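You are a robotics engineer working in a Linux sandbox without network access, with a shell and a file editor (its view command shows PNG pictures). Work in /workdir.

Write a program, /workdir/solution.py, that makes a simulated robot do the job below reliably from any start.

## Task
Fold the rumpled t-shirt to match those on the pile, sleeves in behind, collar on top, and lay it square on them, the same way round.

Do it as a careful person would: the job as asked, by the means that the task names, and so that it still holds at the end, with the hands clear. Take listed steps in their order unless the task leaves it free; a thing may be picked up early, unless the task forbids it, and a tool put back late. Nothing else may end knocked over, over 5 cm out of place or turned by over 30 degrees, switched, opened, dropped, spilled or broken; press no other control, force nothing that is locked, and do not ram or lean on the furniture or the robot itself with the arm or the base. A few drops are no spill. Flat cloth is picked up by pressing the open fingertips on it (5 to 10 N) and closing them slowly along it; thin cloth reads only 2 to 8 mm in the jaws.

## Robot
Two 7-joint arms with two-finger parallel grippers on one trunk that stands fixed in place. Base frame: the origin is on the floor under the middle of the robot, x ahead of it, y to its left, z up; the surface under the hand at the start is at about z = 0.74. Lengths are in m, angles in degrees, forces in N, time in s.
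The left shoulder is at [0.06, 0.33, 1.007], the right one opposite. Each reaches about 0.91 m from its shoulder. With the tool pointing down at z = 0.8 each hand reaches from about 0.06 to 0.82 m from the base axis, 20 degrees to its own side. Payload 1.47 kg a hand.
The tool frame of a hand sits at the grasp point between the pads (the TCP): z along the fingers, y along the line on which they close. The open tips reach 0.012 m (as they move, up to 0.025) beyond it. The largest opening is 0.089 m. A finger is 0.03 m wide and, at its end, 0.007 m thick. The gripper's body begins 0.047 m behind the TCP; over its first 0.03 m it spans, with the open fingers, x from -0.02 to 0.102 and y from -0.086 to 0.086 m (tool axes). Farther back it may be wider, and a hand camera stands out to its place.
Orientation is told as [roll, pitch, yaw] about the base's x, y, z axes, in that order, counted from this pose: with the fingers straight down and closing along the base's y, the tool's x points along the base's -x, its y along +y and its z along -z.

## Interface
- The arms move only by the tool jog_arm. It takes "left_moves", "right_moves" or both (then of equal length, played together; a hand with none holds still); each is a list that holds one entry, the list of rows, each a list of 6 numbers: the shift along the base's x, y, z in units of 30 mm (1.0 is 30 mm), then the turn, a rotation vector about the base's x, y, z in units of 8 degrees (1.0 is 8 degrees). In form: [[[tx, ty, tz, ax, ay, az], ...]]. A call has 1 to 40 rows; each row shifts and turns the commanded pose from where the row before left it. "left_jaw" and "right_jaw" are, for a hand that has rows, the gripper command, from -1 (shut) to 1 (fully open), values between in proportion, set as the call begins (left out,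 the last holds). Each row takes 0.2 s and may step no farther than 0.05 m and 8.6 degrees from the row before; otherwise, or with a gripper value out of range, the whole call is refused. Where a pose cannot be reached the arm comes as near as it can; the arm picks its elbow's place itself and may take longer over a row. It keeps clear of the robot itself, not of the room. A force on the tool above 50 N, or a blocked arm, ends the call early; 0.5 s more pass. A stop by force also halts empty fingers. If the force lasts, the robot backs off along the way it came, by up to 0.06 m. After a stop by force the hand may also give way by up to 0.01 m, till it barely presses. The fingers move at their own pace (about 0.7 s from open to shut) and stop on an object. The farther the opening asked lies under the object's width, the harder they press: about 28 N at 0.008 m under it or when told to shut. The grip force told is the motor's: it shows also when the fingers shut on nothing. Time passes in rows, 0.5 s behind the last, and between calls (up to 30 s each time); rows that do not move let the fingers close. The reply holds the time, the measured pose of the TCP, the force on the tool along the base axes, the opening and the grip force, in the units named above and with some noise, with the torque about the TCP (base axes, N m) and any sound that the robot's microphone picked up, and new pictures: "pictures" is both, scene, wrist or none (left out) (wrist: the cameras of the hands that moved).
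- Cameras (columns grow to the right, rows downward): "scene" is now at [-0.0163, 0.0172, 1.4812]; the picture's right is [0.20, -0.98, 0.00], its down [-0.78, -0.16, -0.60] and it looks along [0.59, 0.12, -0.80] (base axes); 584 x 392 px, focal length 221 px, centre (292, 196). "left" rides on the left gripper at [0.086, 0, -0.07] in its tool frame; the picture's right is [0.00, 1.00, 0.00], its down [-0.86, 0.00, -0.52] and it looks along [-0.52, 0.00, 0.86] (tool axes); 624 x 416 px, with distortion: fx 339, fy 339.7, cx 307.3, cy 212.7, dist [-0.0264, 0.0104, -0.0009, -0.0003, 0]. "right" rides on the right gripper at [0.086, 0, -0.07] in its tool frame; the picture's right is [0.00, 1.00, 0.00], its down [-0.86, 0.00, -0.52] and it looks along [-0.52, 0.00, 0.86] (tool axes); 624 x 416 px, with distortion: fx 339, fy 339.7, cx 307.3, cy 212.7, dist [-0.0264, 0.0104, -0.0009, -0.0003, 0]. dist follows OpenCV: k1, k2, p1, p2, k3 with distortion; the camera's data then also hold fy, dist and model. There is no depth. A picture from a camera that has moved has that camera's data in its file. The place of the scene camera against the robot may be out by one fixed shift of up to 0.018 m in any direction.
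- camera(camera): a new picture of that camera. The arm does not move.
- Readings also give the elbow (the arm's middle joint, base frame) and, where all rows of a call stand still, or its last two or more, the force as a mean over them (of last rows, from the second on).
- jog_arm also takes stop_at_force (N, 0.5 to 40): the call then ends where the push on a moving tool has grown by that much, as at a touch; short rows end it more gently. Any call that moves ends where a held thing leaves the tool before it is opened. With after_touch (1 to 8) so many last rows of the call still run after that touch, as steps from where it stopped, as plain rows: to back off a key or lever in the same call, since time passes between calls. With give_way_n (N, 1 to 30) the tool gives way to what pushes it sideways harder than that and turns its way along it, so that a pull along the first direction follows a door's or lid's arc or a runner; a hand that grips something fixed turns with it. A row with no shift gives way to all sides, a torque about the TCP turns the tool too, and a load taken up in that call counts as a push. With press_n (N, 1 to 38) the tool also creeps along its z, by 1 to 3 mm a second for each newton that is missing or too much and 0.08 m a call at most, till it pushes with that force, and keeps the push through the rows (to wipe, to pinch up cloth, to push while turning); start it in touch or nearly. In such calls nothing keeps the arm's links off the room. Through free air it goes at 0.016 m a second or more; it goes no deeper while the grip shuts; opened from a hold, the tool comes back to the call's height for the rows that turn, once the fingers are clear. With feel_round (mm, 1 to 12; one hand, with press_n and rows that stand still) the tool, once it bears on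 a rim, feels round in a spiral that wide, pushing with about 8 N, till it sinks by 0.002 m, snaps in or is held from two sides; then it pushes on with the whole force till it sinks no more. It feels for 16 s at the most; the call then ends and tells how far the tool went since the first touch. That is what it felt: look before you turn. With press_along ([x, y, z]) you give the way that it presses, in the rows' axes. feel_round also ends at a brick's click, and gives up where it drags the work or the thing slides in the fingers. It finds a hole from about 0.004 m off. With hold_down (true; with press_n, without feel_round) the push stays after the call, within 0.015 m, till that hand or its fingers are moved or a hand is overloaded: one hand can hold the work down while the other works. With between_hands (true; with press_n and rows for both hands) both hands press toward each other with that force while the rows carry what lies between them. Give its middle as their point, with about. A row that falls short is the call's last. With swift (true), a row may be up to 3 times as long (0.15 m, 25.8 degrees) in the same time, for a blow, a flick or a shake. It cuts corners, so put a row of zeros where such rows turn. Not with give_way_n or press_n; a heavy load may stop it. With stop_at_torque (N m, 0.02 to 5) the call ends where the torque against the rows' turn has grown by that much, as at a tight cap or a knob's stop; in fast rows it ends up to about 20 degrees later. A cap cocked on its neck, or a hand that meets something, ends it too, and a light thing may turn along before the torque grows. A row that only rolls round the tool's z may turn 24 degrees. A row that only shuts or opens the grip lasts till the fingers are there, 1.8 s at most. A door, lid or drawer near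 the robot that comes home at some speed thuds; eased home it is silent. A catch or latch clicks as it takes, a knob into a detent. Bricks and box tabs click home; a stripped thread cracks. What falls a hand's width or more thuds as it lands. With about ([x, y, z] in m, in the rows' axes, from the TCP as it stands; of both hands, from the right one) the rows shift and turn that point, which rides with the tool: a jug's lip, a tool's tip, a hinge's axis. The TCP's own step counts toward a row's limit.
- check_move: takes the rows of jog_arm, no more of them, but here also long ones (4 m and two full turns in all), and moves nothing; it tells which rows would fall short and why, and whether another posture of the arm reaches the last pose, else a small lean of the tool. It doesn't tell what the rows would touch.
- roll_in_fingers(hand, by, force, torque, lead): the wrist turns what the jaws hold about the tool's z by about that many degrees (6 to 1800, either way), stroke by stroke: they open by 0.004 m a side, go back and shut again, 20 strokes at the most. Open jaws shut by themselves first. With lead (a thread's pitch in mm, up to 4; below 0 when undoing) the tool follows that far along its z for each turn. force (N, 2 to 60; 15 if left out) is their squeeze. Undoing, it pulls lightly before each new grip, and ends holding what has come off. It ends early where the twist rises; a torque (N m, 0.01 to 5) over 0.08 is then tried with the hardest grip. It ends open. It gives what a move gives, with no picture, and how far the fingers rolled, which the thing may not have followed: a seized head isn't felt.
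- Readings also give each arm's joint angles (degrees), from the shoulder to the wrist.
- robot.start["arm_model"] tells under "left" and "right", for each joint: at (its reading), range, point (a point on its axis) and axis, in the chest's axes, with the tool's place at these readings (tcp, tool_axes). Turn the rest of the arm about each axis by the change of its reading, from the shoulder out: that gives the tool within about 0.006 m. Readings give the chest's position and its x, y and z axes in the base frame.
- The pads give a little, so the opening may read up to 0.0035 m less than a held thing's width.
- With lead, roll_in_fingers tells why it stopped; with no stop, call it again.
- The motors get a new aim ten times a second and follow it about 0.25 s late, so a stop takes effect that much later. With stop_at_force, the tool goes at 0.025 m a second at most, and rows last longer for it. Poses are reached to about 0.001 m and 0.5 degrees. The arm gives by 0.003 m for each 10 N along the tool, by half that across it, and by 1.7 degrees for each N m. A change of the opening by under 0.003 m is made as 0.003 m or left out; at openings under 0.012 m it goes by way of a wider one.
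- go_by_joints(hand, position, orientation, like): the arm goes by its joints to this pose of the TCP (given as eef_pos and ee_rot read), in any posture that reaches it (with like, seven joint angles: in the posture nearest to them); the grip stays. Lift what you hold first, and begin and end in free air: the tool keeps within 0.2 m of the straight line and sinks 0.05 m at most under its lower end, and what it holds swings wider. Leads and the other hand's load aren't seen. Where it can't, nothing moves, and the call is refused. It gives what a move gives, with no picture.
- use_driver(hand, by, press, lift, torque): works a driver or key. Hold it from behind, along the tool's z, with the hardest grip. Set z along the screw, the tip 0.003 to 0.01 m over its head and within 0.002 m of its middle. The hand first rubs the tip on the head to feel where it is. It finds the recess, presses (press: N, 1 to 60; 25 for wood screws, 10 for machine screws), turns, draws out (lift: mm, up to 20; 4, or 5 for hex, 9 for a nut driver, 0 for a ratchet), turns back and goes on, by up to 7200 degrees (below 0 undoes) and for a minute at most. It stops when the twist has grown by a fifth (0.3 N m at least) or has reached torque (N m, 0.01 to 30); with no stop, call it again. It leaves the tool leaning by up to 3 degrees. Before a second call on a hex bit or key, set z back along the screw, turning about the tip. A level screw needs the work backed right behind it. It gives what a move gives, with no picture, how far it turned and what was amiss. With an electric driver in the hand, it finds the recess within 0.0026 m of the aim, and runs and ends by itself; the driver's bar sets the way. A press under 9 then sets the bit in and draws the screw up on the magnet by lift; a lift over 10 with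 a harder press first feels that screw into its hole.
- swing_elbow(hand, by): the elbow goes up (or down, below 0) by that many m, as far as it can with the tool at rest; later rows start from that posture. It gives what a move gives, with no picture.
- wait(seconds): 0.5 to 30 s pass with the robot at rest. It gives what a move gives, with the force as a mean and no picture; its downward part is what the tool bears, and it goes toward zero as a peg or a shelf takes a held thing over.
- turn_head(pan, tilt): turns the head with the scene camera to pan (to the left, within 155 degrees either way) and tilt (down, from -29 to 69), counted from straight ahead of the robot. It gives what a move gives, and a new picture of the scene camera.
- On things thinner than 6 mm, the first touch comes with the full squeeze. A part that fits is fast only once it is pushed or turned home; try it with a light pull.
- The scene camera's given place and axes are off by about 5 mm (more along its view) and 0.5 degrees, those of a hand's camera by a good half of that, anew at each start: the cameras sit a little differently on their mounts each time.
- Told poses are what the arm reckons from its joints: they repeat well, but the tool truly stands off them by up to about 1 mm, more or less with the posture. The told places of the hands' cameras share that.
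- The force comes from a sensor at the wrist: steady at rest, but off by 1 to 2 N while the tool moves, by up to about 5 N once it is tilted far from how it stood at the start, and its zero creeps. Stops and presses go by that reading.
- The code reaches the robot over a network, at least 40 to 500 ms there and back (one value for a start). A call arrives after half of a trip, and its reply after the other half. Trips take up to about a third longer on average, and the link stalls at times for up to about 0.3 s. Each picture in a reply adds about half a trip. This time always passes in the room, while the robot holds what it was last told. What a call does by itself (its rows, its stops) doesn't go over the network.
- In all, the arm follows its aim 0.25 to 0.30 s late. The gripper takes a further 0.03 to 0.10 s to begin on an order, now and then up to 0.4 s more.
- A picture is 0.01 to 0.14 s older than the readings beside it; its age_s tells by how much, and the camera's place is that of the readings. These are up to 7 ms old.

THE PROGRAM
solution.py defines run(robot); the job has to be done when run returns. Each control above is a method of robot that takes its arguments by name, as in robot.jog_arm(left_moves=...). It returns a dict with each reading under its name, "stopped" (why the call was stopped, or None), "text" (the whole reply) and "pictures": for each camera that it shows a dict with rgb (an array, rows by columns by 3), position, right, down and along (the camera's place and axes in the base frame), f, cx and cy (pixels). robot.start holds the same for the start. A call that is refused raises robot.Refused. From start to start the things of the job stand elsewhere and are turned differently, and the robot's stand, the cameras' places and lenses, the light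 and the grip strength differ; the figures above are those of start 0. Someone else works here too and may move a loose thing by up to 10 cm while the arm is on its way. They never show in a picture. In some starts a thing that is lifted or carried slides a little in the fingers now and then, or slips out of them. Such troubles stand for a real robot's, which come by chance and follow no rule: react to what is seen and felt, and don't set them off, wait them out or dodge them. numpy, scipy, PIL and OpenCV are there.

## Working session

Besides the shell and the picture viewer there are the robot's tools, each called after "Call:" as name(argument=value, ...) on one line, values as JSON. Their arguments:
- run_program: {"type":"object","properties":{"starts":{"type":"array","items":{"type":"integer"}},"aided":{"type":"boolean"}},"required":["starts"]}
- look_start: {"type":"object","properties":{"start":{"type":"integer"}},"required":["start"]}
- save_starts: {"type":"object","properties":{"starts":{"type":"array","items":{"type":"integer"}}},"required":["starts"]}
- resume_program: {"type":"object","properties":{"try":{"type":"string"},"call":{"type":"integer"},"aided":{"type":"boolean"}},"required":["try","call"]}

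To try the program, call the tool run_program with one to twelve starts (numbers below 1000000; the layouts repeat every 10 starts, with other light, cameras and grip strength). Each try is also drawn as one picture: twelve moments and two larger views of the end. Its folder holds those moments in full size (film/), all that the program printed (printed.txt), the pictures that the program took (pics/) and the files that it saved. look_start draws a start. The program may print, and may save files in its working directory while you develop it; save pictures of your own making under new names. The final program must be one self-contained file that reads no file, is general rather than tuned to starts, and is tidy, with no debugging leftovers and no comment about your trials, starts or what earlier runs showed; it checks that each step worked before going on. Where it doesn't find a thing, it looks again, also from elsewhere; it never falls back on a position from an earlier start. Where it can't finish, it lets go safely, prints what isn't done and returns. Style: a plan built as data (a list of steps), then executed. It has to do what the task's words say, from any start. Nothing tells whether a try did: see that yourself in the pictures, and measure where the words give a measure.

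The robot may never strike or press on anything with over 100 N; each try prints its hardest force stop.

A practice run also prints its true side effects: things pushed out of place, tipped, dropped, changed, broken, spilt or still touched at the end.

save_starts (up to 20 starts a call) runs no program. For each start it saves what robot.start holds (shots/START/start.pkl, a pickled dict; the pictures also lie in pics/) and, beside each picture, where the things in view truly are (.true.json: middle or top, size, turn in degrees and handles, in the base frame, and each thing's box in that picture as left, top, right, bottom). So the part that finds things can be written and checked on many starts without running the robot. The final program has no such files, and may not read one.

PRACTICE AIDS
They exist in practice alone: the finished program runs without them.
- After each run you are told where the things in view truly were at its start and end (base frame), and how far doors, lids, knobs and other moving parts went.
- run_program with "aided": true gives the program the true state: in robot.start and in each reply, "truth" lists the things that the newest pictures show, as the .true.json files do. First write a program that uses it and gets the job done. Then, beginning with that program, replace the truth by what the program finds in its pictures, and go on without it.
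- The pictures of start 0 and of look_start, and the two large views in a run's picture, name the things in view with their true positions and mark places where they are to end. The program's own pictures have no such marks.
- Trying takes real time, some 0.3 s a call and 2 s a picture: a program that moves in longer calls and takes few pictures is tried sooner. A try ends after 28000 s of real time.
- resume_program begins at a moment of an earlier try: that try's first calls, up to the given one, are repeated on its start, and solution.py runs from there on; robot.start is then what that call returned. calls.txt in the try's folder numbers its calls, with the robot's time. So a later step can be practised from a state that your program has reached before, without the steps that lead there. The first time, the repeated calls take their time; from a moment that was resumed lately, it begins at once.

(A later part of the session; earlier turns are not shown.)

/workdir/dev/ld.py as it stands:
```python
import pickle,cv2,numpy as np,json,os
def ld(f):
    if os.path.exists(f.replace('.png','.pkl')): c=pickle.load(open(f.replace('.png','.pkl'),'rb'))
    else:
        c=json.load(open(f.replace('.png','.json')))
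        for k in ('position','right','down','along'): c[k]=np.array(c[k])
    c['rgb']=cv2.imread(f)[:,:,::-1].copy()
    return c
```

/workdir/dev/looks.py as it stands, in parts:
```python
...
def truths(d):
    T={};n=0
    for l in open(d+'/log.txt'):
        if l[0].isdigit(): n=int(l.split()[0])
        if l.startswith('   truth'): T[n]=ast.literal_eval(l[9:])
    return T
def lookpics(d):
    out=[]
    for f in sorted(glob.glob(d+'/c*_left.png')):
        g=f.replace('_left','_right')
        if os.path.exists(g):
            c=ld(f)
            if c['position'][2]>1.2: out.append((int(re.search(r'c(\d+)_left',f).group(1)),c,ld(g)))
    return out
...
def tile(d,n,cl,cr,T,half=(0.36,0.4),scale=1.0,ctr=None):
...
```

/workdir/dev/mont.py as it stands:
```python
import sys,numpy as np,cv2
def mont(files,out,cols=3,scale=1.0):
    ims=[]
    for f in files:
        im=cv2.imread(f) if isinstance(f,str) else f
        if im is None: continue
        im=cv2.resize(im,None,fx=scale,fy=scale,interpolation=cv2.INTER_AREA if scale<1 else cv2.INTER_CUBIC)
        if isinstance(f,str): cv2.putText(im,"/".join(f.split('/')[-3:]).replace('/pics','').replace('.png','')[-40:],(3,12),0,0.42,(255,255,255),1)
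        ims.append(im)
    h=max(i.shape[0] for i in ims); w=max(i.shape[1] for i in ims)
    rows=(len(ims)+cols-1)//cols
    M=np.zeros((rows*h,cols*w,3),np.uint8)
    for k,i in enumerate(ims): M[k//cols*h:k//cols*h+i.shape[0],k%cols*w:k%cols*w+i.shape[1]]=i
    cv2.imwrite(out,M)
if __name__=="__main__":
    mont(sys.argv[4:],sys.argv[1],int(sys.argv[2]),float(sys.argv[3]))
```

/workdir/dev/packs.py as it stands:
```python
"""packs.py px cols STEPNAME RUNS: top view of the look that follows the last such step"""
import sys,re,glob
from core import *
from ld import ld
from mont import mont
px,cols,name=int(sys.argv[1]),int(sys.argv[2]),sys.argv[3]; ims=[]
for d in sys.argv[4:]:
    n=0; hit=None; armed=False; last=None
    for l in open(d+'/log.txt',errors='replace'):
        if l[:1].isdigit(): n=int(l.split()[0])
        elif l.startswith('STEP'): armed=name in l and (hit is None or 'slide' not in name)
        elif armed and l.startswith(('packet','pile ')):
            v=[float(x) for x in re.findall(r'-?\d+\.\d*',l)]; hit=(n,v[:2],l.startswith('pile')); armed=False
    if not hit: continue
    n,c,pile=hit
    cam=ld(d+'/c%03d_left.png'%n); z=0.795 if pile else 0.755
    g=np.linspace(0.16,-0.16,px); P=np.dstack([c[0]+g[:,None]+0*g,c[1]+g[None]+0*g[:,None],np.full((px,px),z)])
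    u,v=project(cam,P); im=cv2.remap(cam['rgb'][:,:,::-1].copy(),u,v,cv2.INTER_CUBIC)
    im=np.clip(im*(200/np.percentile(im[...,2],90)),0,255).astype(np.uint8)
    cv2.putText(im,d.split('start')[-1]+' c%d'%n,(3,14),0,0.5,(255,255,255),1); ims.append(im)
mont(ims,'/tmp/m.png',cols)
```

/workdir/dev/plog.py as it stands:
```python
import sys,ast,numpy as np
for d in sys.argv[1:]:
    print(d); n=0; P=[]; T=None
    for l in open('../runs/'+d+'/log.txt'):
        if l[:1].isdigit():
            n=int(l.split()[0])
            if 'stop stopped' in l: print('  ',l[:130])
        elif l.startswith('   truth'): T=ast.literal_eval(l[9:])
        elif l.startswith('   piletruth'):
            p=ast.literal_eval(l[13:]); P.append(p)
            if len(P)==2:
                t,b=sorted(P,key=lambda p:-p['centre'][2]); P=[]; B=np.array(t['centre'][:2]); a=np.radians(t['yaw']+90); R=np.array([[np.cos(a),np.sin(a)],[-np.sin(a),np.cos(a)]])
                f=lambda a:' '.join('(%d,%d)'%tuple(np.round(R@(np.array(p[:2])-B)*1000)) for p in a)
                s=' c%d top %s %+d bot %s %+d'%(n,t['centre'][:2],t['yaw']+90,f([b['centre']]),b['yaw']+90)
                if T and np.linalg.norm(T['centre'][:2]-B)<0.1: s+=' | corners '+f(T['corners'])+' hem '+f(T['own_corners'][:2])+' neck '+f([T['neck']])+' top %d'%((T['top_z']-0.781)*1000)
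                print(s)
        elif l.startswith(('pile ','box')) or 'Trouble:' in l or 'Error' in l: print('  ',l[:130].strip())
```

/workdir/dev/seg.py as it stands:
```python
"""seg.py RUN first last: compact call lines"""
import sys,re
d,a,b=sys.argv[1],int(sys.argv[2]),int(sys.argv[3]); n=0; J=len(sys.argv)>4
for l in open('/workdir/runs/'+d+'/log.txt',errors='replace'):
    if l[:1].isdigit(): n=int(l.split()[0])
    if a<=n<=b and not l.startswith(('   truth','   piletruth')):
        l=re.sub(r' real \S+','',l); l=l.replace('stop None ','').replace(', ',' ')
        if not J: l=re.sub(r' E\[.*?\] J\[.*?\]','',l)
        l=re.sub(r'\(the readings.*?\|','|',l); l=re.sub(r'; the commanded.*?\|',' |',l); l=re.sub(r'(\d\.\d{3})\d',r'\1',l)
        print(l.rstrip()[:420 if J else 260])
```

```bash
cd /workdir/dev; python3 story.py ../runs/038_start5* | sed 's/ |@/ |/g'
```

```text
50: a238 o19 h156 |9 a238 o19 h156 OPEN |23 a76 o48 h193 OPEN |37 a81 o81 h337 HEM b1 c8 t220/210 j48 d-10 |L@51 a180 o91 j0 d14 |R@63 a181 o94 j3 d5 |COL@75 TROUBLE forced AFRESH fold collar end over a90 o27 h220 |88 HANG a185 o17 h100 |99 a185 o17 h100 OPEN |113 a278 o18 h38 OPEN |127 a78 o43 h204 OPEN |141 a63 o42 h140 HANG |152 a226 o23 h129 OPEN |166 a48 o33 h95 OPEN b168 c68 t128/178 |180 a2 o73 h282 HEM SIDE |194 a269 o84 h321 HEM b39 c25 t208/205 |208 a178 o88 h309 SLEEVES b100 c36 t266/264 |222 a180 o78 h342 HEM b1 c6 t225/209 j46 d-14 |L@236 a178 o92 j1 d12 |R@248 a178 o95 j3 d4 |COL@260 |FETCH@272 |STACK@283 |BACK@295 END None
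51: a297 o20 h79 |8 a297 o20 h79 OPEN |22 a75 o49 h197 OPEN |36 a83 o78 h336 HEM b7 c7 t220/216 j47 d-13 |L@50 a179 o92 j2 d7 |R@62 a177 o94 j3 d8 |COL@74 |FETCH@86 |STACK@97 TROUBLE forced AFRESH draw it onto pile |OFF@110 |BACK@121 a191 o17 h132 |131 a191 o17 h132 OPEN HANG |141 a187 o34 h114 OPEN |155 a73 o38 h90 OPEN |170 a279 o82 h309 HEM b56 c70 t184/189 |184 a184 o84 h328 SLEEVES b31 c14 t215/232 |198 a179 o87 h348 HEM b10 c8 t203/222 j45 d-15 |L@212 a181 o94 j2 d6 |R@224 a178 o94 j0 d9 |COL@236 |FETCH@248 |STACK@259 |BACK@271 END None
52: a271 o19 h83 |7 a271 o19 h83 OPEN |22 a74 o45 h165 OPEN |37 a81 o78 h338 HEM b12 c11 t209/212 j44 d-8 |L@51 a182 o91 j7 d14 |R@63 TROUBLE forced AFRESH fold right side in a180 o51 h192 |79 a180 o51 h192 OPEN |94 a264 o52 h233 OPEN |109 a359 o60 h224 OPEN b154 c43 t193/181 |124 a5 o70 h371 HEM SIDE |139 a82 o86 h306 HEM b75 c110 t188/208 |153 a177 o83 h306 SLEEVES b47 c21 t206/234 |168 a177 o85 h332 HEM b9 c5 t217/231 j49 d-8 |L@182 a180 o89 j-5 d14 |R@194 a179 o88 j-4 d15 |COL@207 |FETCH@219 |STACK@233 |BACK@246 END None
53: a126 o19 h119 |9 a126 o19 h119 OPEN |25 a76 o46 h180 OPEN |40 a81 o90 h333 HEM b20 c10 t209/223 j46 d-8 |L@55 TROUBLE forced AFRESH fold left side in a182 o71 h272 b186 c54 t118/188 |71 a182 o71 h272 SLEEVES b186 c50 t140/219 |86 a163 o72 h274 HEM b74 c149 t201/229 |100 a183 o84 h290 HEM b56 c109 t199/195 |114 a180 o85 h300 SLEEVES b49 c38 t219/246 |129 a180 o85 h334 HEM b7 c14 t219/205 j46 d-14 |L@143 a180 o94 j3 d4 |R@156 a180 o93 j-3 d10 |COL@168 |FETCH@180 |STACK@191 |BACK@204 END None
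54: a296 o20 h83 |8 a296 o20 h83 OPEN |22 a77 o48 h198 OPEN |36 a80 o80 h344 HEM b7 c21 t209/207 j44 d-6 |L@50 a181 o91 j5 d18 |R@62 a181 o94 j2 d5 |COL@74 TROUBLE forced AFRESH fold collar end over a2 o27 h197 |87 HANG a26 o16 h82 |97 a26 o16 h82 OPEN |111 a294 o20 h59 OPEN |125 a190 o37 h126 OPEN |139 a87 o39 h197 HANG |150 a212 o26 h109 OPEN |164 a74 o31 h100 OPEN |178 a80 o64 h343 OPEN |192 a81 o60 h339 OPEN |206 a152 o69 h200 OPEN |220 a88 o86 h332 HEM b9 c9 t157/213 j44 d-10 |L@234 a177 o91 j38 d7 h258 b153 c73 t183/196 AFRESH fold left side in |247 a179 o75 h254 HANG |257 a202 o28 h121 OPEN |271 a181 o65 h238 OPEN |285 a62 o80 h214 OPEN |299 a179 o72 h328 HEM SIDE |313 a91 o74 h340 HEM b14 c41 t220/241 j46 d-10 |L@327 a181 o95 j2 d8 |R@339 a180 o96 j4 d5 |COL@351 |FETCH@363 |STACK@374 |BACK@386 END None
55: a265 o19 h85 |9 a265 o19 h85 OPEN |25 a160 o46 h245 OPEN |40 a83 o75 h339 HEM b10 c15 t220/224 j42 d-10 |L@54 a176 o93 j6 d10 |R@67 TROUBLE forced AFRESH fold right side in a178 o54 h208 |80 a178 o54 h208 OPEN |95 a266 o47 h202 OPEN |110 a95 o74 h350 HEM b15 c25 t227/215 j49 d-1 |L@124 a178 o93 j5 d13 |R@137 a177 o95 j5 d1 |COL@149 MISSED ['left'] a174 o42 j14 d91 AFRESH fold collar end over h192 |167 HANG a31 o24 h106 |178 a31 o24 h106 OPEN |193 a203 o65 h247 HANG |205 a17 o40 h137 OPEN |220 a76 o54 h196 OPEN b77 c44 t168/173 |235 a1 o80 h334 HEM SIDE |250 a90 o79 h292 HEM b70 c50 t207/207 |264 a181 o82 h332 SLEEVES b26 c8 t228/214 |279 a180 o86 h340 HEM b1 c14 t225/211 j43 d-13 |L@293 a177 o92 j3 d11 |R@306 a177 o96 j5 d1 |COL@318 |FETCH@330 |STACK@341 |BACK@355 END None
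56: a304 o19 h86 |9 a304 o19 h86 OPEN |24 a73 o49 h182 OPEN |40 a80 o88 h337 HEM MISSED ['left'] b20 c30 t220/214 j65 d-12 |L@60 a177 o92 j5 d9 |R@72 a178 o96 j8 d3 |COL@85 TROUBLE forced AFRESH fold collar end over a86 o29 h219 |98 HANG a174 o23 h108 |109 a174 o23 h108 OPEN |124 a281 o38 h162 OPEN |139 a178 o52 h148 OPEN |153 a272 o60 h217 HANG |165 a12 o33 h103 OPEN |181 a60 o44 h74 OPEN |196 a287 o64 h207 OPEN |211 a160 o57 h239 OPEN |226 a199 o61 h184 OPEN |241 a186 o58 h151 HANG |253 a359 o33 h84 OPEN AFRESH lay shirt flat, face down |268 a43 o46 h192 OPEN |283 a71 o76 h310 HEM b108 c49 t170/174 |297 a359 o76 h283 SLEEVES SIDE |312 a273 o79 h288 HEM b39 c13 t233/213 |326 a181 o89 h312 HEM !r:the force on the tool passed i TROUBLE a move ended early (stopped in row 2 (ri b37 c14 t233/215 j50 d-2 |L@335 a183 o90 j5 d16 |R@347 a183 o94 j3 d4 |COL@360 MISSED ['left'] |FETCH@377 |STACK@391 |BACK@404 END None
57: a271 o19 h83 |10 a271 o19 h83 OPEN |26 a75 o46 h184 OPEN !l:the force on the tool passed i |42 a80 o91 h335 HEM b10 c7 t219/215 j45 d-10 |L@56 MISSED ['right'] a182 o89 j-1 d18 |R@73 TROUBLE forced AFRESH fold right side in a180 o49 h182 |89 a180 o49 h182 OPEN |104 a267 o44 h190 OPEN |120 a2 o75 h288 HEM b32 c40 t222/206 j42 d-2 |L@134 a179 o90 j6 d10 |R@146 a179 o91 j10 d-5 |COL@159 |FETCH@171 |STACK@185 AFRESH draw it onto pile |OFF@199 |BACK@210 a56 o18 h116 |220 a56 o18 h116 OPEN |235 a272 o37 h168 HANG |247 a11 o34 h129 OPEN |262 a218 o64 h264 OPEN |277 a87 o67 h273 OPEN !r:the held thing left the tool;  |292 a179 o67 h235 OPEN |307 a358 o72 h278 HEM b151 c66 t213/160 |321 a18 o75 h263 SLEEVES SIDE |336 a88 o72 h272 HEM b145 c101 t192/178 |351 a185 o73 h313 HEM MISSED ['right'] b104 c73 t185/174 |370 a182 o76 h330 SLEEVES b81 c9 t241/265 |385 a178 o80 h324 HEM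 b19 c14 t215/225 j46 d-13 |L@399 a176 o93 j6 d3 |R@411 a175 o95 j9 d18 |COL@424 |FETCH@436 |STACK@450 |BACK@463 END None
58: a304 o19 h84 |9 a304 o19 h84 OPEN |25 a73 o46 h164 OPEN |41 a81 o82 h338 HEM b24 c32 t223/205 j49 d-4 |L@55 a179 o92 j3 d11 |R@67 TROUBLE forced AFRESH fold right side in a181 o55 h196 |83 a181 o55 h196 OPEN |98 a99 o57 h319 OPEN |113 a358 o77 h257 HEM b90 c57 t255/200 |128 a30 o83 h296 SLEEVES SIDE |143 a87 o89 h326 HEM b14 c9 t253/221 j62 d5 |L@157 a181 o89 j-4 d15 |R@169 a180 o92 j0 d8 |COL@182 |FETCH@194 |STACK@208 |BACK@221 END None
59: a159 o19 h187 |9 a159 o19 h187 OPEN |24 a77 o49 h192 OPEN |39 a83 o78 h339 HEM b5 c11 t219/211 j56 d-12 |L@53 a177 o92 j6 d15 |R@66 TROUBLE forced AFRESH fold right side in a178 o55 h206 |79 a178 o55 h206 OPEN |94 a99 o54 h265 OPEN |109 a3 o69 h254 OPEN b100 c75 t190/201 |124 a178 o76 h318 HEM b22 c34 t188/198 j49 d-7 |L@138 a178 o92 j1 d12 |R@151 a177 o96 j2 d2 |COL@163 a175 o48 j9 d93 AFRESH fold collar end over h206 |176 HANG a176 o21 h72 |187 a176 o21 h72 HANG |198 a178 o23 h133 OPEN |213 a287 o21 h20 OPEN |228 a289 o44 h237 OPEN |243 a163 o50 h198 OPEN |258 a184 o56 h247 OPEN b123 c41 t168/223 |273 a345 o74 h385 HEM SIDE |288 a270 o81 h326 HEM b26 c19 t244/163 j60 d7 |L@302 a183 o85 j-9 d19 |R@315 a185 o91 j38 d11 AFRESH fold right side in h194 |328 a184 o54 h194 HANG |339 a174 o39 h160 OPEN |354 a283 o52 h237 OPEN |369 a183 o77 h337 HEM SIDE |385 a95 o76 h350 HEM b14 c15 t179/201 j42 d-11 |L@399 a176 o92 j38 d12 h272 b138 c64 t190/196 AFRESH fold left side in |415 a179 o77 h272 SLEEVES b72 c8 t260/257 |430 a183 o81 h349 HEM b7 c9 t211/203 j45 d-16 |L@444 a180 o93 j2 d17 |R@457 a180 o92 j0 d12 |COL@469 !l:the held thing left the tool;  TROUBLE a move ended early (stopped in row 4 (le ERR Traceback (most recent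 call last):
```

```bash
cd /workdir/dev; python3 seg.py 038_start56 326 332 j | grep -v "^fit\|^hem\|^flat\|^area"; echo; python3 seg.py 038_start57 27 40 j | grep -v "^fit\|^hem\|^flat\|^area"
```

```text
326 jog_arm t 953.7 |l [0.374 0.309 1.3] [-0.1 41.9 179.9] F[-0.8 0.6 -1.0] o0.0 g22.8 E[-0.134 0.343 1.232] J[4.1 -50.9 1.2 118.8 -2.7 70.4 5.0] |r [0.374 -0.031 1.299] [-0.1 42.0 179.9] F[-0.5 0.5 -0.6] o0.0 g22.8 E[0.016 -0.365 1.298] J[48.1 -20.7 9.9 96.7 -31.7 80.3 57.0]
STEP lay the shirt flat face down
HOLD hold_hem
risk 0.0 {'left': (360 [-21.0 29.0 34.0 75.0 -16.0 80.0 -56.0]) 'right': (540 [3.0 42.0 36.0 56.0 -23.0 88.0 -30.0])}
327 go_by_joints t 957.7 |l [0.66 0.298 1.009] [0.1 0.0 111.6] F[-0.2 1.1 -0.7] o0.0 g22.5 E[0.239 0.365 1.242] J[-20.1 28.8 32.4 75.5 -15.1 80.0 -56.7] |r [0.374 -0.030 1.299] [-0.1 42.0 179.9] F[-0.7 0.4 -0.5] o0.0 g23.0 E[0.016 -0.365 1.298] J[48.1 -20.7 9.9 96.8 -31.7 80.3 57.0]
328 go_by_joints t 960.4 |l [0.66 0.298 1.009] [0.0 0.0 111.7] F[-0.5 1.1 -0.8] o0.0 g22.9 E[0.238 0.365 1.243] J[-20.1 28.7 32.3 75.6 -15.1 79.9 -56.7] |r [0.660 -0.095 1.01] [0.0 0.1 -118.4] F[-0.2 -0.1 -0.7] o0.0 g22.5 E[0.284 -0.287 1.198] J[3.3 41.3 33.9 56.4 -21.6 87.6 -30.7]
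329 jog_arm t 962.4 |l [0.808 0.207 0.825] [0.1 34.7 111.4] F[-0.1 1.6 -0.5] o0.030 g0.1 E[0.343 0.383 1.083] J[-17.1 66.9 38.7 55.4 -3.0 51.1 -70.4] |r [0.820 -0.094 0.824] [-0.2 44.9 -118.3] F[1.6 0.0 -1.7] o0.030 g0.0 E[0.351 -0.360 1.063] J[-13.6 72.2 47.8 59.8 -8.5 33.3 -59.8]
330 jog_arm t 963.9 stop stopped in row 2 (right hand): the force on the tool passed its limit at 50 N |l [0.808 0.208 0.780] [0.2 35.1 111.5] F[-0.3 1.5 -1.1] o0.030 g0.0 E[0.347 0.383 1.062] J[-16.8 71.3 38.3 55.1 -3.0 47.7 -72.8] |r [0.820 -0.093 0.779] [-0.2 44.2 -118.3] F[0.7 0.4 -1.0] o0.030 g0.1 E[0.355 -0.353 1.039] J[-11.9 76.9 46.7 57.2 -8.9 31.6 -61.7]
TROUBLE a move ended early (stopped in row 2 (right hand): the force on the tool passed its limit at 50 N (the readings are from after the stop); the commanded pose is now the measured one)
331 jog_arm t 965.9 |l [0.808 0.207 0.840] [0.2 35.1 111.5] F[-0.7 1.0 -0.5] o0.034 g0.1 E[0.341 0.383 1.091] J[-17.4 65.6 38.9 55.6 -2.2 52.0 -70.3] |r [0.820 -0.093 0.838] [-0.4 44.4 -118.5] F[0.3 0.6 -1.9] o0.034 g0.1 E[0.349 -0.358 1.072] J[-13.3 70.3 47.3 60.0 -8.0 34.5 -58.7]
332 jog_arm t 967.6 |l [0.659 0.299 1.011] [-0.4 0.4 111.5] F[-0.3 0.9 -0.5] o0.034 g0.0 E[0.234 0.363 1.245] J[-19.1 27.7 30.4 76.4 -13.7 79.0 -57.6] |r [0.659 -0.093 1.012] [0.2 0.6 -118.4] F[0.2 0.7 -0.8] o0.034 g0.0 E[0.281 -0.286 1.202] J[4.3 40.2 31.4 57.1 -19.6 86.7 -31.3]

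27 go_by_joints t 74.4 |l [0.440 0.357 1.009] [0.1 -0.1 136.0] F[0.0 0.0 0.2] o0.0 g22.5 E[0.018 0.329 1.302] J[-2.8 -18.3 -1.2 128.4 -0.4 70.1 -47.8] |r [0.339 -0.026 1.299] [0.0 41.8 -179.9] F[-0.1 -0.4 0.4] o0.0 g22.7 E[0.011 -0.374 1.297] J[51.2 -22.6 11.6 97.5 -32.2 84.0 60.2]
28 go_by_joints t 78.5 |l [0.440 0.356 1.010] [0.1 -0.1 136.0] F[-0.1 0.0 0.1] o0.0 g22.7 E[0.018 0.329 1.302] J[-2.7 -18.3 -1.1 128.4 -0.4 70.1 -47.6] |r [0.581 -0.016 1.01] [0.2 -0.1 -44.3] F[-0.1 0.1 0.3] o0.0 g23.0 E[0.215 -0.238 1.244] J[30.3 27.0 1.1 73.8 -0.5 79.0 -104.4]
29 jog_arm t 80.2 |l [0.33 0.357 0.823] [-0.3 0.1 135.5] F[-0.1 0.1 0.0] o0.045 g0.0 E[-0.014 0.327 1.295] J[-3.5 -24.8 -2.6 167.5 -2.0 37.0 -48.7] |r [0.580 0.113 0.823] [-0.1 0.0 -44.3] F[0.4 0.0 0.8] o0.045 g0.0 E[0.262 -0.160 1.143] J[39.5 52.6 1.6 62.2 -1.4 65.3 -94.7]
30 jog_arm t 81.2 |l [0.330 0.356 0.771] [0.2 -0.2 135.5] F[-0.2 -0.1 0.1] o0.045 g0.2 E[0.053 0.333 1.305] J[-2.9 -11.4 -3.1 168.7 -1.6 23.0 -49.0] |r [0.581 0.113 0.771] [0.0 0.0 -44.3] F[0.4 -0.2 0.4] o0.045 g0.1 E[0.271 -0.155 1.123] J[39.3 56.7 1.9 63.6 -1.9 59.8 -94.5]
31 jog_arm t 82.3 |l [0.331 0.356 0.765] [0.1 -0.1 135.5] F[0.0 0.1 0.2] o0.045 g0.0 E[0.063 0.333 1.305] J[-2.8 -9.5 -3.2 168.7 -1.5 21.0 -49.1] |r [0.581 0.113 0.765] [-0.1 0.0 -44.3] F[-0.7 -0.6 3.8] o0.045 g0.9 E[0.271 -0.155 1.120] J[39.2 57.3 2.0 63.5 -1.9 59.2 -94.4]
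32 jog_arm t 84.1 |l [0.331 0.356 0.763] [0.1 0.0 135.5] F[-2.1 0.2 6.4] o0.045 g0.9 E[0.065 0.332 1.305] J[-2.7 -9.1 -3.3 168.8 -1.3 20.5 -49.3] |r [0.581 0.113 0.765] [-0.1 -0.1 -44.3] F[-0.5 -0.9 5.6] o0.045 g1.0 E[0.272 -0.154 1.12] J[39.3 57.4 1.9 63.3 -2.0 59.3 -94.4]
33 jog_arm t 85.1 stop stopped in row 1 (left hand): the force on the tool passed its limit at 50 N |l [0.331 0.356 0.764] [0.2 0.0 135.5] F[0.4 0.4 1.2] o0.004 g3.8 E[0.062 0.332 1.305] J[-2.7 -9.5 -3.3 168.7 -1.2 20.9 -49.3] |r [0.582 0.114 0.766] [-0.4 -0.1 -44.3] F[-1.5 -1.1 3.6] o0.012 g1.4 E[0.272 -0.153 1.119] J[39.3 57.8 2.0 62.3 -2.0 60.3 -94.4]
34 jog_arm t 87.8 |l [0.500 0.368 1.200] [-0.1 -0.2 90.0] F[0.0 -0.1 -0.6] o0.004 g3.0 E[0.106 0.335 1.300] J[6.3 -1.1 -10.9 79.2 -0.4 101.8 -94.7] |r [0.500 0.017 1.198] [7.5 5.6 -89.7] F[0.0 -0.1 -0.3] o0.004 g2.8 E[0.163 -0.247 1.274] J[39.4 16.1 -1.3 60.3 0.1 94.2 -51.8]
35 jog_arm t 90.4 stop stopped in row 2 (right hand): the force on the tool changed by as much as was asked |l [0.500 0.407 1.200] [0.0 -0.1 90.0] F[-0.1 -2.5 -0.2] o0.003 g28.1 E[0.111 0.338 1.3] J[3.6 0.0 -13.5 78.0 -0.1 101.9 -99.9] |r [0.500 -0.020 1.199] [5.3 4.6 -89.4] F[0.2 2.1 -0.3] o0.004 g2.6 E[0.155 -0.262 1.28] J[36.4 13.2 -2.1 63.5 1.3 96.4 -55.8]
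span 0.415014619858042
36 jog_arm t 96.3 |l [0.351 0.400 0.784] [0.0 0.2 89.8] F[0.0 -1.3 0.1] o0.003 g27.7 E[0.060 0.342 1.303] J[-1.7 -9.7 -13.1 163.4 -4.4 26.2 -100.8] |r [0.351 -0.015 0.785] [0.3 -0.2 -90.5] F[0.1 1.5 0.2] o0.002 g28.3 E[0.136 -0.253 1.284] J[42.7 11.1 4.5 137.5 -2.3 31.4 -40.5]
37 jog_arm t 98.3 |l [0.330 0.401 0.844] [-0.3 0.2 89.9] F[0.1 0.2 0.0] o0.059 g0.1 E[-0.030 0.339 1.291] J[-2.0 -27.4 -14.4 164.3 -9.3 42.5 -98.1] |r [0.331 -0.016 0.845] [0.3 -0.2 -90.4] F[0.2 0.0 0.3] o0.06 g0.1 E[0.096 -0.288 1.299] J[43.3 0.5 6.0 138.5 -0.6 40.9 -39.8]
38 jog_arm t 99.5 |l [0.440 0.400 1.009] [0.2 0.1 90.0] F[0.4 0.3 0.0] o0.059 g0.0 E[0.021 0.343 1.302] J[3.0 -17.6 -12.0 127.3 -3.8 70.2 -97.1] |r [0.439 -0.016 1.010] [0.0 -0.1 -90.3] F[0.3 0.0 -0.1] o0.06 g0.1 E[0.112 -0.286 1.297] J[37.5 2.9 2.0 106.2 -0.2 70.9 -50.1]
39 go_by_joints t 105.1 |l [0.340 0.313 1.299] [0.3 41.9 -179.8] F[3.7 -1.2 -2.9] o0.059 g0.1 E[0.01 0.224 1.280] J[-56.4 -32.5 18.9 88.2 -146.1 -86.1 152.0] |r [0.439 -0.016 1.010] [0.0 -0.2 -90.3] F[0.0 0.0 0.2] o0.06 g0.1 E[0.112 -0.287 1.297] J[37.6 3.0 2.0 106.2 -0.3 70.9 -50.0]
40 go_by_joints t 106.6 |l [0.339 0.312 1.299] [0.1 41.9 -180.0] F[3.6 -0.9 -2.8] o0.059 g0.0 E[0.01 0.224 1.280] J[-56.3 -32.6 18.8 88.2 -146.1 -86.1 151.9] |r [0.439 -0.016 1.010] [0.0 -0.2 -90.3] F[0.1 0.0 0.2] o0.06 g0.0 E[0.112 -0.287 1.297] J[37.6 3.0 2.0 106.2 -0.3 70.9 -50.0]
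```

```bash
cd /workdir/dev; for r in ../runs/038_start5*; do echo $r; grep -E "^(packet|pile )" $r/log.txt | grep -v "\[0.4[0-9]* *0\.[12].*None" | uniq | awk '{print}' | cut -c1-120 | grep -v "creases 1[4-8]$" ; done 2>&1 | head -90
```

```text
../runs/038_start50
packet [ 0.716 -0.012] [0.228 0.212] angle -0.1 flare 1.0 jut 0.006 print 0.0051 [-0.022 -0.003] creases 19
packet [ 0.716 -0.012] [0.229 0.212] angle 0.0 flare 1.3 jut 0.006 print 0.0052 [-0.022 -0.003] creases 19
pile [ 0.455 -0.021] [0.234 0.213] angle -2.2 flare -0.3 jut 0.003 print 0.0054 [-0.044 -0.001] creases 27
pile [0.553 0.501] [0.24  0.212] angle 0.9 flare 1.1 jut 0.005 print 0.0043 [-0.043  0.003] creases 34
../runs/038_start51
packet [0.752 0.065] [0.237 0.206] angle -0.6 flare -0.0 jut 0.011 print 0.0061 [-0.011  0.003] creases 12
packet [0.755 0.065] [0.232 0.205] angle -0.9 flare -0.1 jut 0.010 print 0.0063 [-0.014  0.003] creases 11
pile [0.488 0.063] [0.235 0.203] angle -4.8 flare 0.0 jut 0.007 print 0.0059 [-0.026 -0.002] creases 11
pile [0.586 0.599] [0.234 0.208] angle -1.9 flare 0.9 jut 0.011 print 0.0044 [-0.026  0.005] creases 21
../runs/038_start52
packet [ 0.681 -0.006] [0.23  0.196] angle -0.4 flare 2.8 jut 0.005 print 0.0041 [-0.034 -0.006] creases 28
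packet [ 0.68  -0.006] [0.233 0.196] angle -0.1 flare 3.0 jut 0.005 print 0.0044 [-0.033 -0.006] creases 29
pile [ 0.417 -0.015] [0.24  0.208] angle 3.2 flare -1.0 jut 0.010 print 0.0052 [-0.057 -0.004] creases 32
pile [0.447 0.494] [0.235 0.198] angle 3.1 flare 1.4 jut 0.007 print 0.0042 [-0.056  0.002] creases 25
../runs/038_start53
packet [0.679 0.001] [0.226 0.202] angle 2.7 flare -0.6 jut 0.009 print 0.0045 [-0.036 -0.009] creases 29
packet [0.679 0.001] [0.227 0.201] angle 2.7 flare -0.9 jut 0.008 print 0.0046 [-0.036 -0.008] creases 28
pile [ 0.423 -0.008] [0.241 0.196] angle 7.1 flare -1.3 jut 0.007 print 0.0050 [-0.061 -0.003] creases 21
pile [0.444 0.417] [0.24  0.202] angle 3.6 flare 0.5 jut 0.004 print 0.0039 [-0.061 -0.003] creases 23
../runs/038_start54
packet [0.738 0.007] [0.223 0.219] angle 1.3 flare -0.6 jut 0.004 print 0.0057 [-0.023  0.005] creases 29
packet [0.738 0.007] [0.224 0.22 ] angle 1.1 flare -0.8 jut 0.004 print 0.0061 [-0.022  0.005] creases 29
pile [0.483 0.003] [0.235 0.216] angle 5.8 flare 0.6 jut 0.007 print 0.0048 [-0.044  0.005] creases 26
pile [0.556 0.518] [0.236 0.221] angle 4.6 flare 1.9 jut 0.006 print 0.0042 [-0.046  0.006] creases 30
../runs/038_start55
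packet [ 0.685 -0.047] [0.214 0.237] angle -1.5 flare 2.6 jut 0.006 print 0.0029 [-0.024  0.001] creases 28
packet [ 0.679 -0.057] [0.228 0.214] angle -0.7 flare 0.1 jut 0.004 print 0.0050 [-0.033  0.012] creases 9
packet [ 0.678 -0.056] [0.229 0.214] angle -0.6 flare 0.3 jut 0.005 print 0.0052 [-0.032  0.011] creases 8
pile [ 0.418 -0.058] [0.244 0.221] angle 0.6 flare -1.8 jut 0.007 print 0.0052 [-0.054  0.011] creases 28
pile [0.487 0.353] [0.241 0.219] angle 4.1 flare 0.1 jut 0.007 print 0.0041 [-0.053  0.009] creases 30
../runs/038_start56
packet [0.722 0.054] [0.229 0.21 ] angle 5.1 flare 1.7 jut 0.008 print 0.0048 [-0.018 -0.004] creases 13
packet [0.722 0.054] [0.229 0.21 ] angle 5.0 flare 1.7 jut 0.008 print 0.0049 [-0.017 -0.004] creases 13
pile [0.452 0.032] [0.237 0.222] angle 9.4 flare -1.4 jut 0.006 print 0.0053 [-0.033 -0.005] creases 9
pile [0.559 0.604] [0.232 0.22 ] angle 2.8 flare 0.9 jut 0.007 print 0.0044 [-0.03  -0.001] creases 8
../runs/038_start57
packet [0.676 0.069] [0.229 0.23 ] angle -0.7 flare 0.1 jut 0.013 print 0.0048 [-0.038 -0.01 ] creases 25
packet [0.677 0.069] [0.228 0.23 ] angle -0.8 flare 0.1 jut 0.013 print 0.0051 [-0.038 -0.01 ] creases 25
pile [0.409 0.076] [0.236 0.24 ] angle 2.3 flare -0.4 jut 0.005 print 0.0053 [-0.055 -0.012] creases 20
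pile [0.427 0.083] [0.23  0.209] angle -3.3 flare 2.1 jut 0.003 print 0.0032 [-0.05   0.006] creases 19
pile [0.421 0.085] [0.23  0.225] angle -2.6 flare 1.3 jut 0.003 print 0.0057 [-0.035 -0.013] creases 13
../runs/038_start58
packet [0.679 0.056] [0.23  0.208] angle 2.0 flare 1.1 jut 0.005 print 0.0046 [-0.031  0.003] creases 24
packet [0.68  0.057] [0.23  0.209] angle 2.1 flare 1.5 jut 0.006 print 0.0048 [-0.032  0.002] creases 25
pile [0.421 0.046] [0.243 0.221] angle 7.7 flare -1.5 jut 0.007 print 0.0053 [-0.054  0.006] creases 22
pile [0.499 0.602] [0.239 0.211] angle 5.1 flare 2.3 jut 0.007 print 0.0041 [-0.053  0.01 ] creases 28
../runs/038_start59
packet [ 0.673 -0.04 ] [0.233 0.218] angle -5.1 flare -2.0 jut 0.025 print 0.0048 [-0.028 -0.009] creases 22
```

```bash
cd /workdir/dev; for s in 0 1 2 3 4 5 6 7 8; do echo -n "5$s"; python3 plog.py 038_start5$s | grep "corners" | tail -1 | cut -c1-200; done; python3 packs.py 300 5 "pile back" ../runs/038_start5[0-8]
```

```text
50 c303 top [0.552, 0.509] +3 bot (10,-6) +1 | corners (-111,89) (-108,-99) (115,-119) (118,95) hem (116,27) (115,-70) neck (93,0) top 35
51 c279 top [0.603, 0.607] +1 bot (10,-1) +1 | corners (-124,89) (-119,-99) (96,-116) (102,91) hem (95,23) (103,-61) neck (99,-6) top 33
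52 c254 top [0.442, 0.505] +1 bot (16,-1) +1 | corners (-107,77) (-96,-102) (132,-94) (129,92) hem (103,27) (125,-40) neck (95,-4) top 37
53 c212 top [0.451, 0.414] +2 bot (11,-1) +2 | corners (-113,90) (-109,-102) (129,-96) (121,105) hem (118,36) (120,-36) neck (82,-8) top 39
54 c394 top [0.553, 0.512] +2 bot (7,-3) +0 | corners (-113,97) (-103,-90) (125,-100) (122,101) hem (103,26) (116,-47) neck (107,0) top 35
55 c363 top [0.495, 0.358] +4 bot (10,-4) +2 | corners (-116,92) (-107,-105) (117,-110) (127,89) hem (120,24) (116,-61) neck (90,2) top 33
56 c412 top [0.571, 0.604] +1 bot (7,0) +2 | corners (-115,93) (-114,-103) (104,-105) (101,104) hem (94,38) (100,-36) neck (98,3) top 32
57 c471 top [0.505, 0.609] +2 bot (14,-3) +1 | corners (-113,89) (-108,-104) (107,-116) (111,86) hem (103,24) (109,-56) neck (96,-22) top 34
58 c229 top [0.502, 0.607] +1 bot (11,-4) +1 | corners (-116,84) (-101,-112) (125,-99) (121,104) hem (113,44) (107,-51) neck (94,16) top 34
```

View /tmp/m.png

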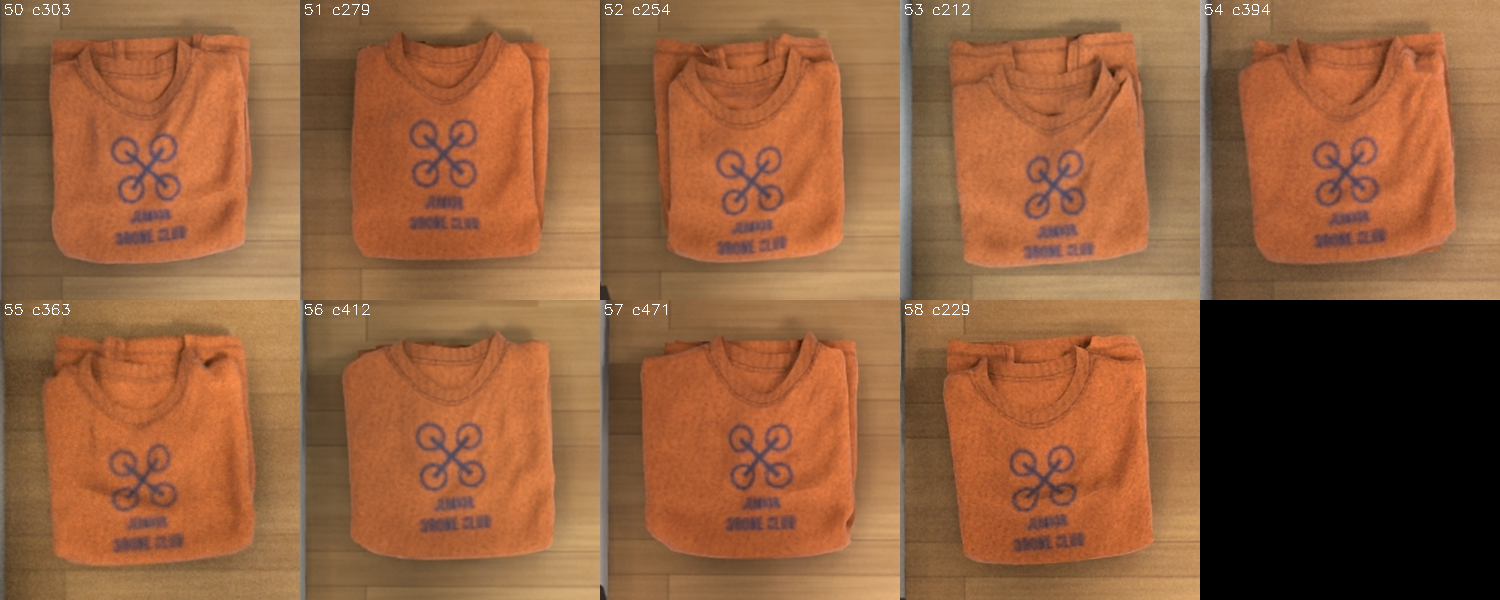

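```bash
cd /workdir/dev; python3 - <<'E'
from looks import *
ims=[]
for d,ns in (('038_start50',(99,113,127,141,152,166)),('038_start54',(97,111,125,139,164,178)),('038_start56',(109,124,139,153,196,211)),('038_start56',(226,241,253,268,283,297)),('038_start57',(220,235,262,277,292,307))):
    d='../runs/'+d; T=truths(d); L={n:(a,b) for n,a,b in lookpics(d)}
    ims+=[tile(d,n,*L[min(L,key=lambda k:abs(k-n))],T,scale=0.7) for n in ns]
mont(ims,'/tmp/m.png',6)
E
python3 seg.py 038_start50 88 98 | grep jog_arm | cut -c1-150;python3 seg.py 038_start54 87 97 | grep jog_arm | cut -c1-150
```

```text
88 jog_arm t 234.0 |l [0.378 0.205 1.299] [-0.1 42.0 180.0] F[0.6 0.3 0.1] o0.0 g21.9 |r [0.378 -0.134 1.299] [0.3 42.1 180.0] F[-0.5 -0.2 0.0] o0.0 g
90 jog_arm t 239.4 |l [0.378 0.205 1.299] [-0.1 42.0 179.9] F[0.4 0.3 -0.1] o0.0 g22.5 |r [0.812 -0.038 0.831] [0.0 45.0 -120.1] F[-1.4 -0.1 2.9] o0.0
91 jog_arm t 240.7 |l [0.378 0.205 1.299] [-0.1 42.0 180.0] F[0.5 0.2 0.1] o0.0 g23.0 |r [0.811 -0.036 0.774] [0.1 45.1 -120.0] F[-1.6 -0.6 1.6] o0.04
92 jog_arm t 242.2 |l [0.378 0.205 1.299] [-0.1 42.0 180.0] F[0.7 0.1 0.1] o0.0 g22.4 |r [0.810 -0.036 0.769] [0.2 45.2 -119.8] F[-1.9 -0.4 2.4] o0.04
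93 jog_arm t 243.7 |l [0.378 0.205 1.299] [-0.1 42.0 180.0] F[0.6 0.0 0.1] o0.0 g23.1 |r [0.811 -0.036 0.768] [0.1 45.3 -119.9] F[-2.9 -0.3 5.5] o0.04
94 jog_arm t 249.9 |l [0.378 0.205 1.299] [-0.1 42.0 179.9] F[0.7 0.2 0.3] o0.0 g23.2 |r [0.810 -0.035 0.769] [0.3 45.2 -119.8] F[-1.5 0.3 6.1] o0.006
95 jog_arm t 257.6 |l [0.378 0.205 1.299] [0.0 42.0 179.9] F[0.6 0.2 0.1] o0.0 g22.4 |r [0.387 -0.044 0.781] [-0.2 0.1 -120.0] F[0.6 0.0 0.5] o0.003 g
96 jog_arm t 259.9 |l [0.378 0.205 1.299] [-0.1 42.0 179.9] F[0.6 0.4 -0.3] o0.0 g22.9 |r [0.387 -0.045 0.841] [-0.1 0.1 -119.8] F[-0.2 0.1 0.3] o0.06
97 jog_arm t 261.5 |l [0.378 0.205 1.299] [-0.1 42.0 179.9] F[1.1 0.4 0.0] o0.0 g22.7 |r [0.440 -0.123 1.008] [-0.2 0.0 -120.2] F[0.0 0.0 -0.1] o0.060
87 jog_arm t 222.8 |l [0.382 0.213 1.299] [0.1 42.1 -179.8] F[-0.1 0.5 -0.9] o0.0 g22.8 |r [0.382 -0.126 1.300] [-0.2 42.0 179.7] F[0.1 0.1 -0.7] o0.0
89 jog_arm t 227.3 |l [0.381 0.213 1.299] [0.1 42.1 -179.9] F[-0.2 0.8 -1.0] o0.0 g23.1 |r [0.816 -0.016 0.839] [0.4 40.2 -129.7] F[0.8 0.0 3.1] o0.04
90 jog_arm t 228.5 |l [0.381 0.213 1.3] [0.1 42.1 -179.8] F[-0.1 0.4 -1.1] o0.0 g22.8 |r [0.812 -0.017 0.770] [-0.4 40.0 -130.2] F[-0.3 0.5 4.1] o0.04
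91 jog_arm t 229.8 |l [0.381 0.213 1.3] [0.1 42.1 -179.8] F[-0.1 0.3 -1.0] o0.0 g22.9 |r [0.812 -0.017 0.770] [-0.4 40.1 -130.2] F[-1.0 0.1 5.4] o0.04
92 jog_arm t 232.4 |l [0.381 0.213 1.3] [0.1 42.1 -179.8] F[-0.2 0.4 -1.0] o0.0 g22.7 |r [0.812 -0.017 0.771] [0.1 40.3 -130.1] F[-0.7 0.0 5.7] o0.004
93 jog_arm t 239.7 |l [0.382 0.213 1.299] [0.1 42.1 -179.8] F[-0.2 0.3 -0.8] o0.0 g22.3 |r [0.389 -0.037 0.779] [-0.4 -0.6 -130.1] F[1.6 0.2 1.9] o0.0
94 jog_arm t 241.8 |l [0.381 0.213 1.299] [0.1 42.1 -179.8] F[-0.2 0.4 -0.8] o0.0 g23.0 |r [0.39 -0.037 0.839] [-0.4 -0.6 -130.0] F[0.4 0.3 -0.4] o0.0
95 jog_arm t 243.1 |l [0.382 0.213 1.299] [0.1 42.1 -179.8] F[-0.2 0.5 -1.0] o0.0 g22.9 |r [0.439 -0.116 1.008] [-0.3 0.0 -130.1] F[0.3 0.1 -0.3] o0.0
97 jog_arm t 246.5 |l [0.382 0.213 1.299] [0.1 42.1 -179.8] F[0.0 0.5 -0.9] o0.0 g22.7 |r [0.382 -0.126 1.300] [-0.3 42.0 179.7] F[0.3 0.1 -0.3] o0.0 
```

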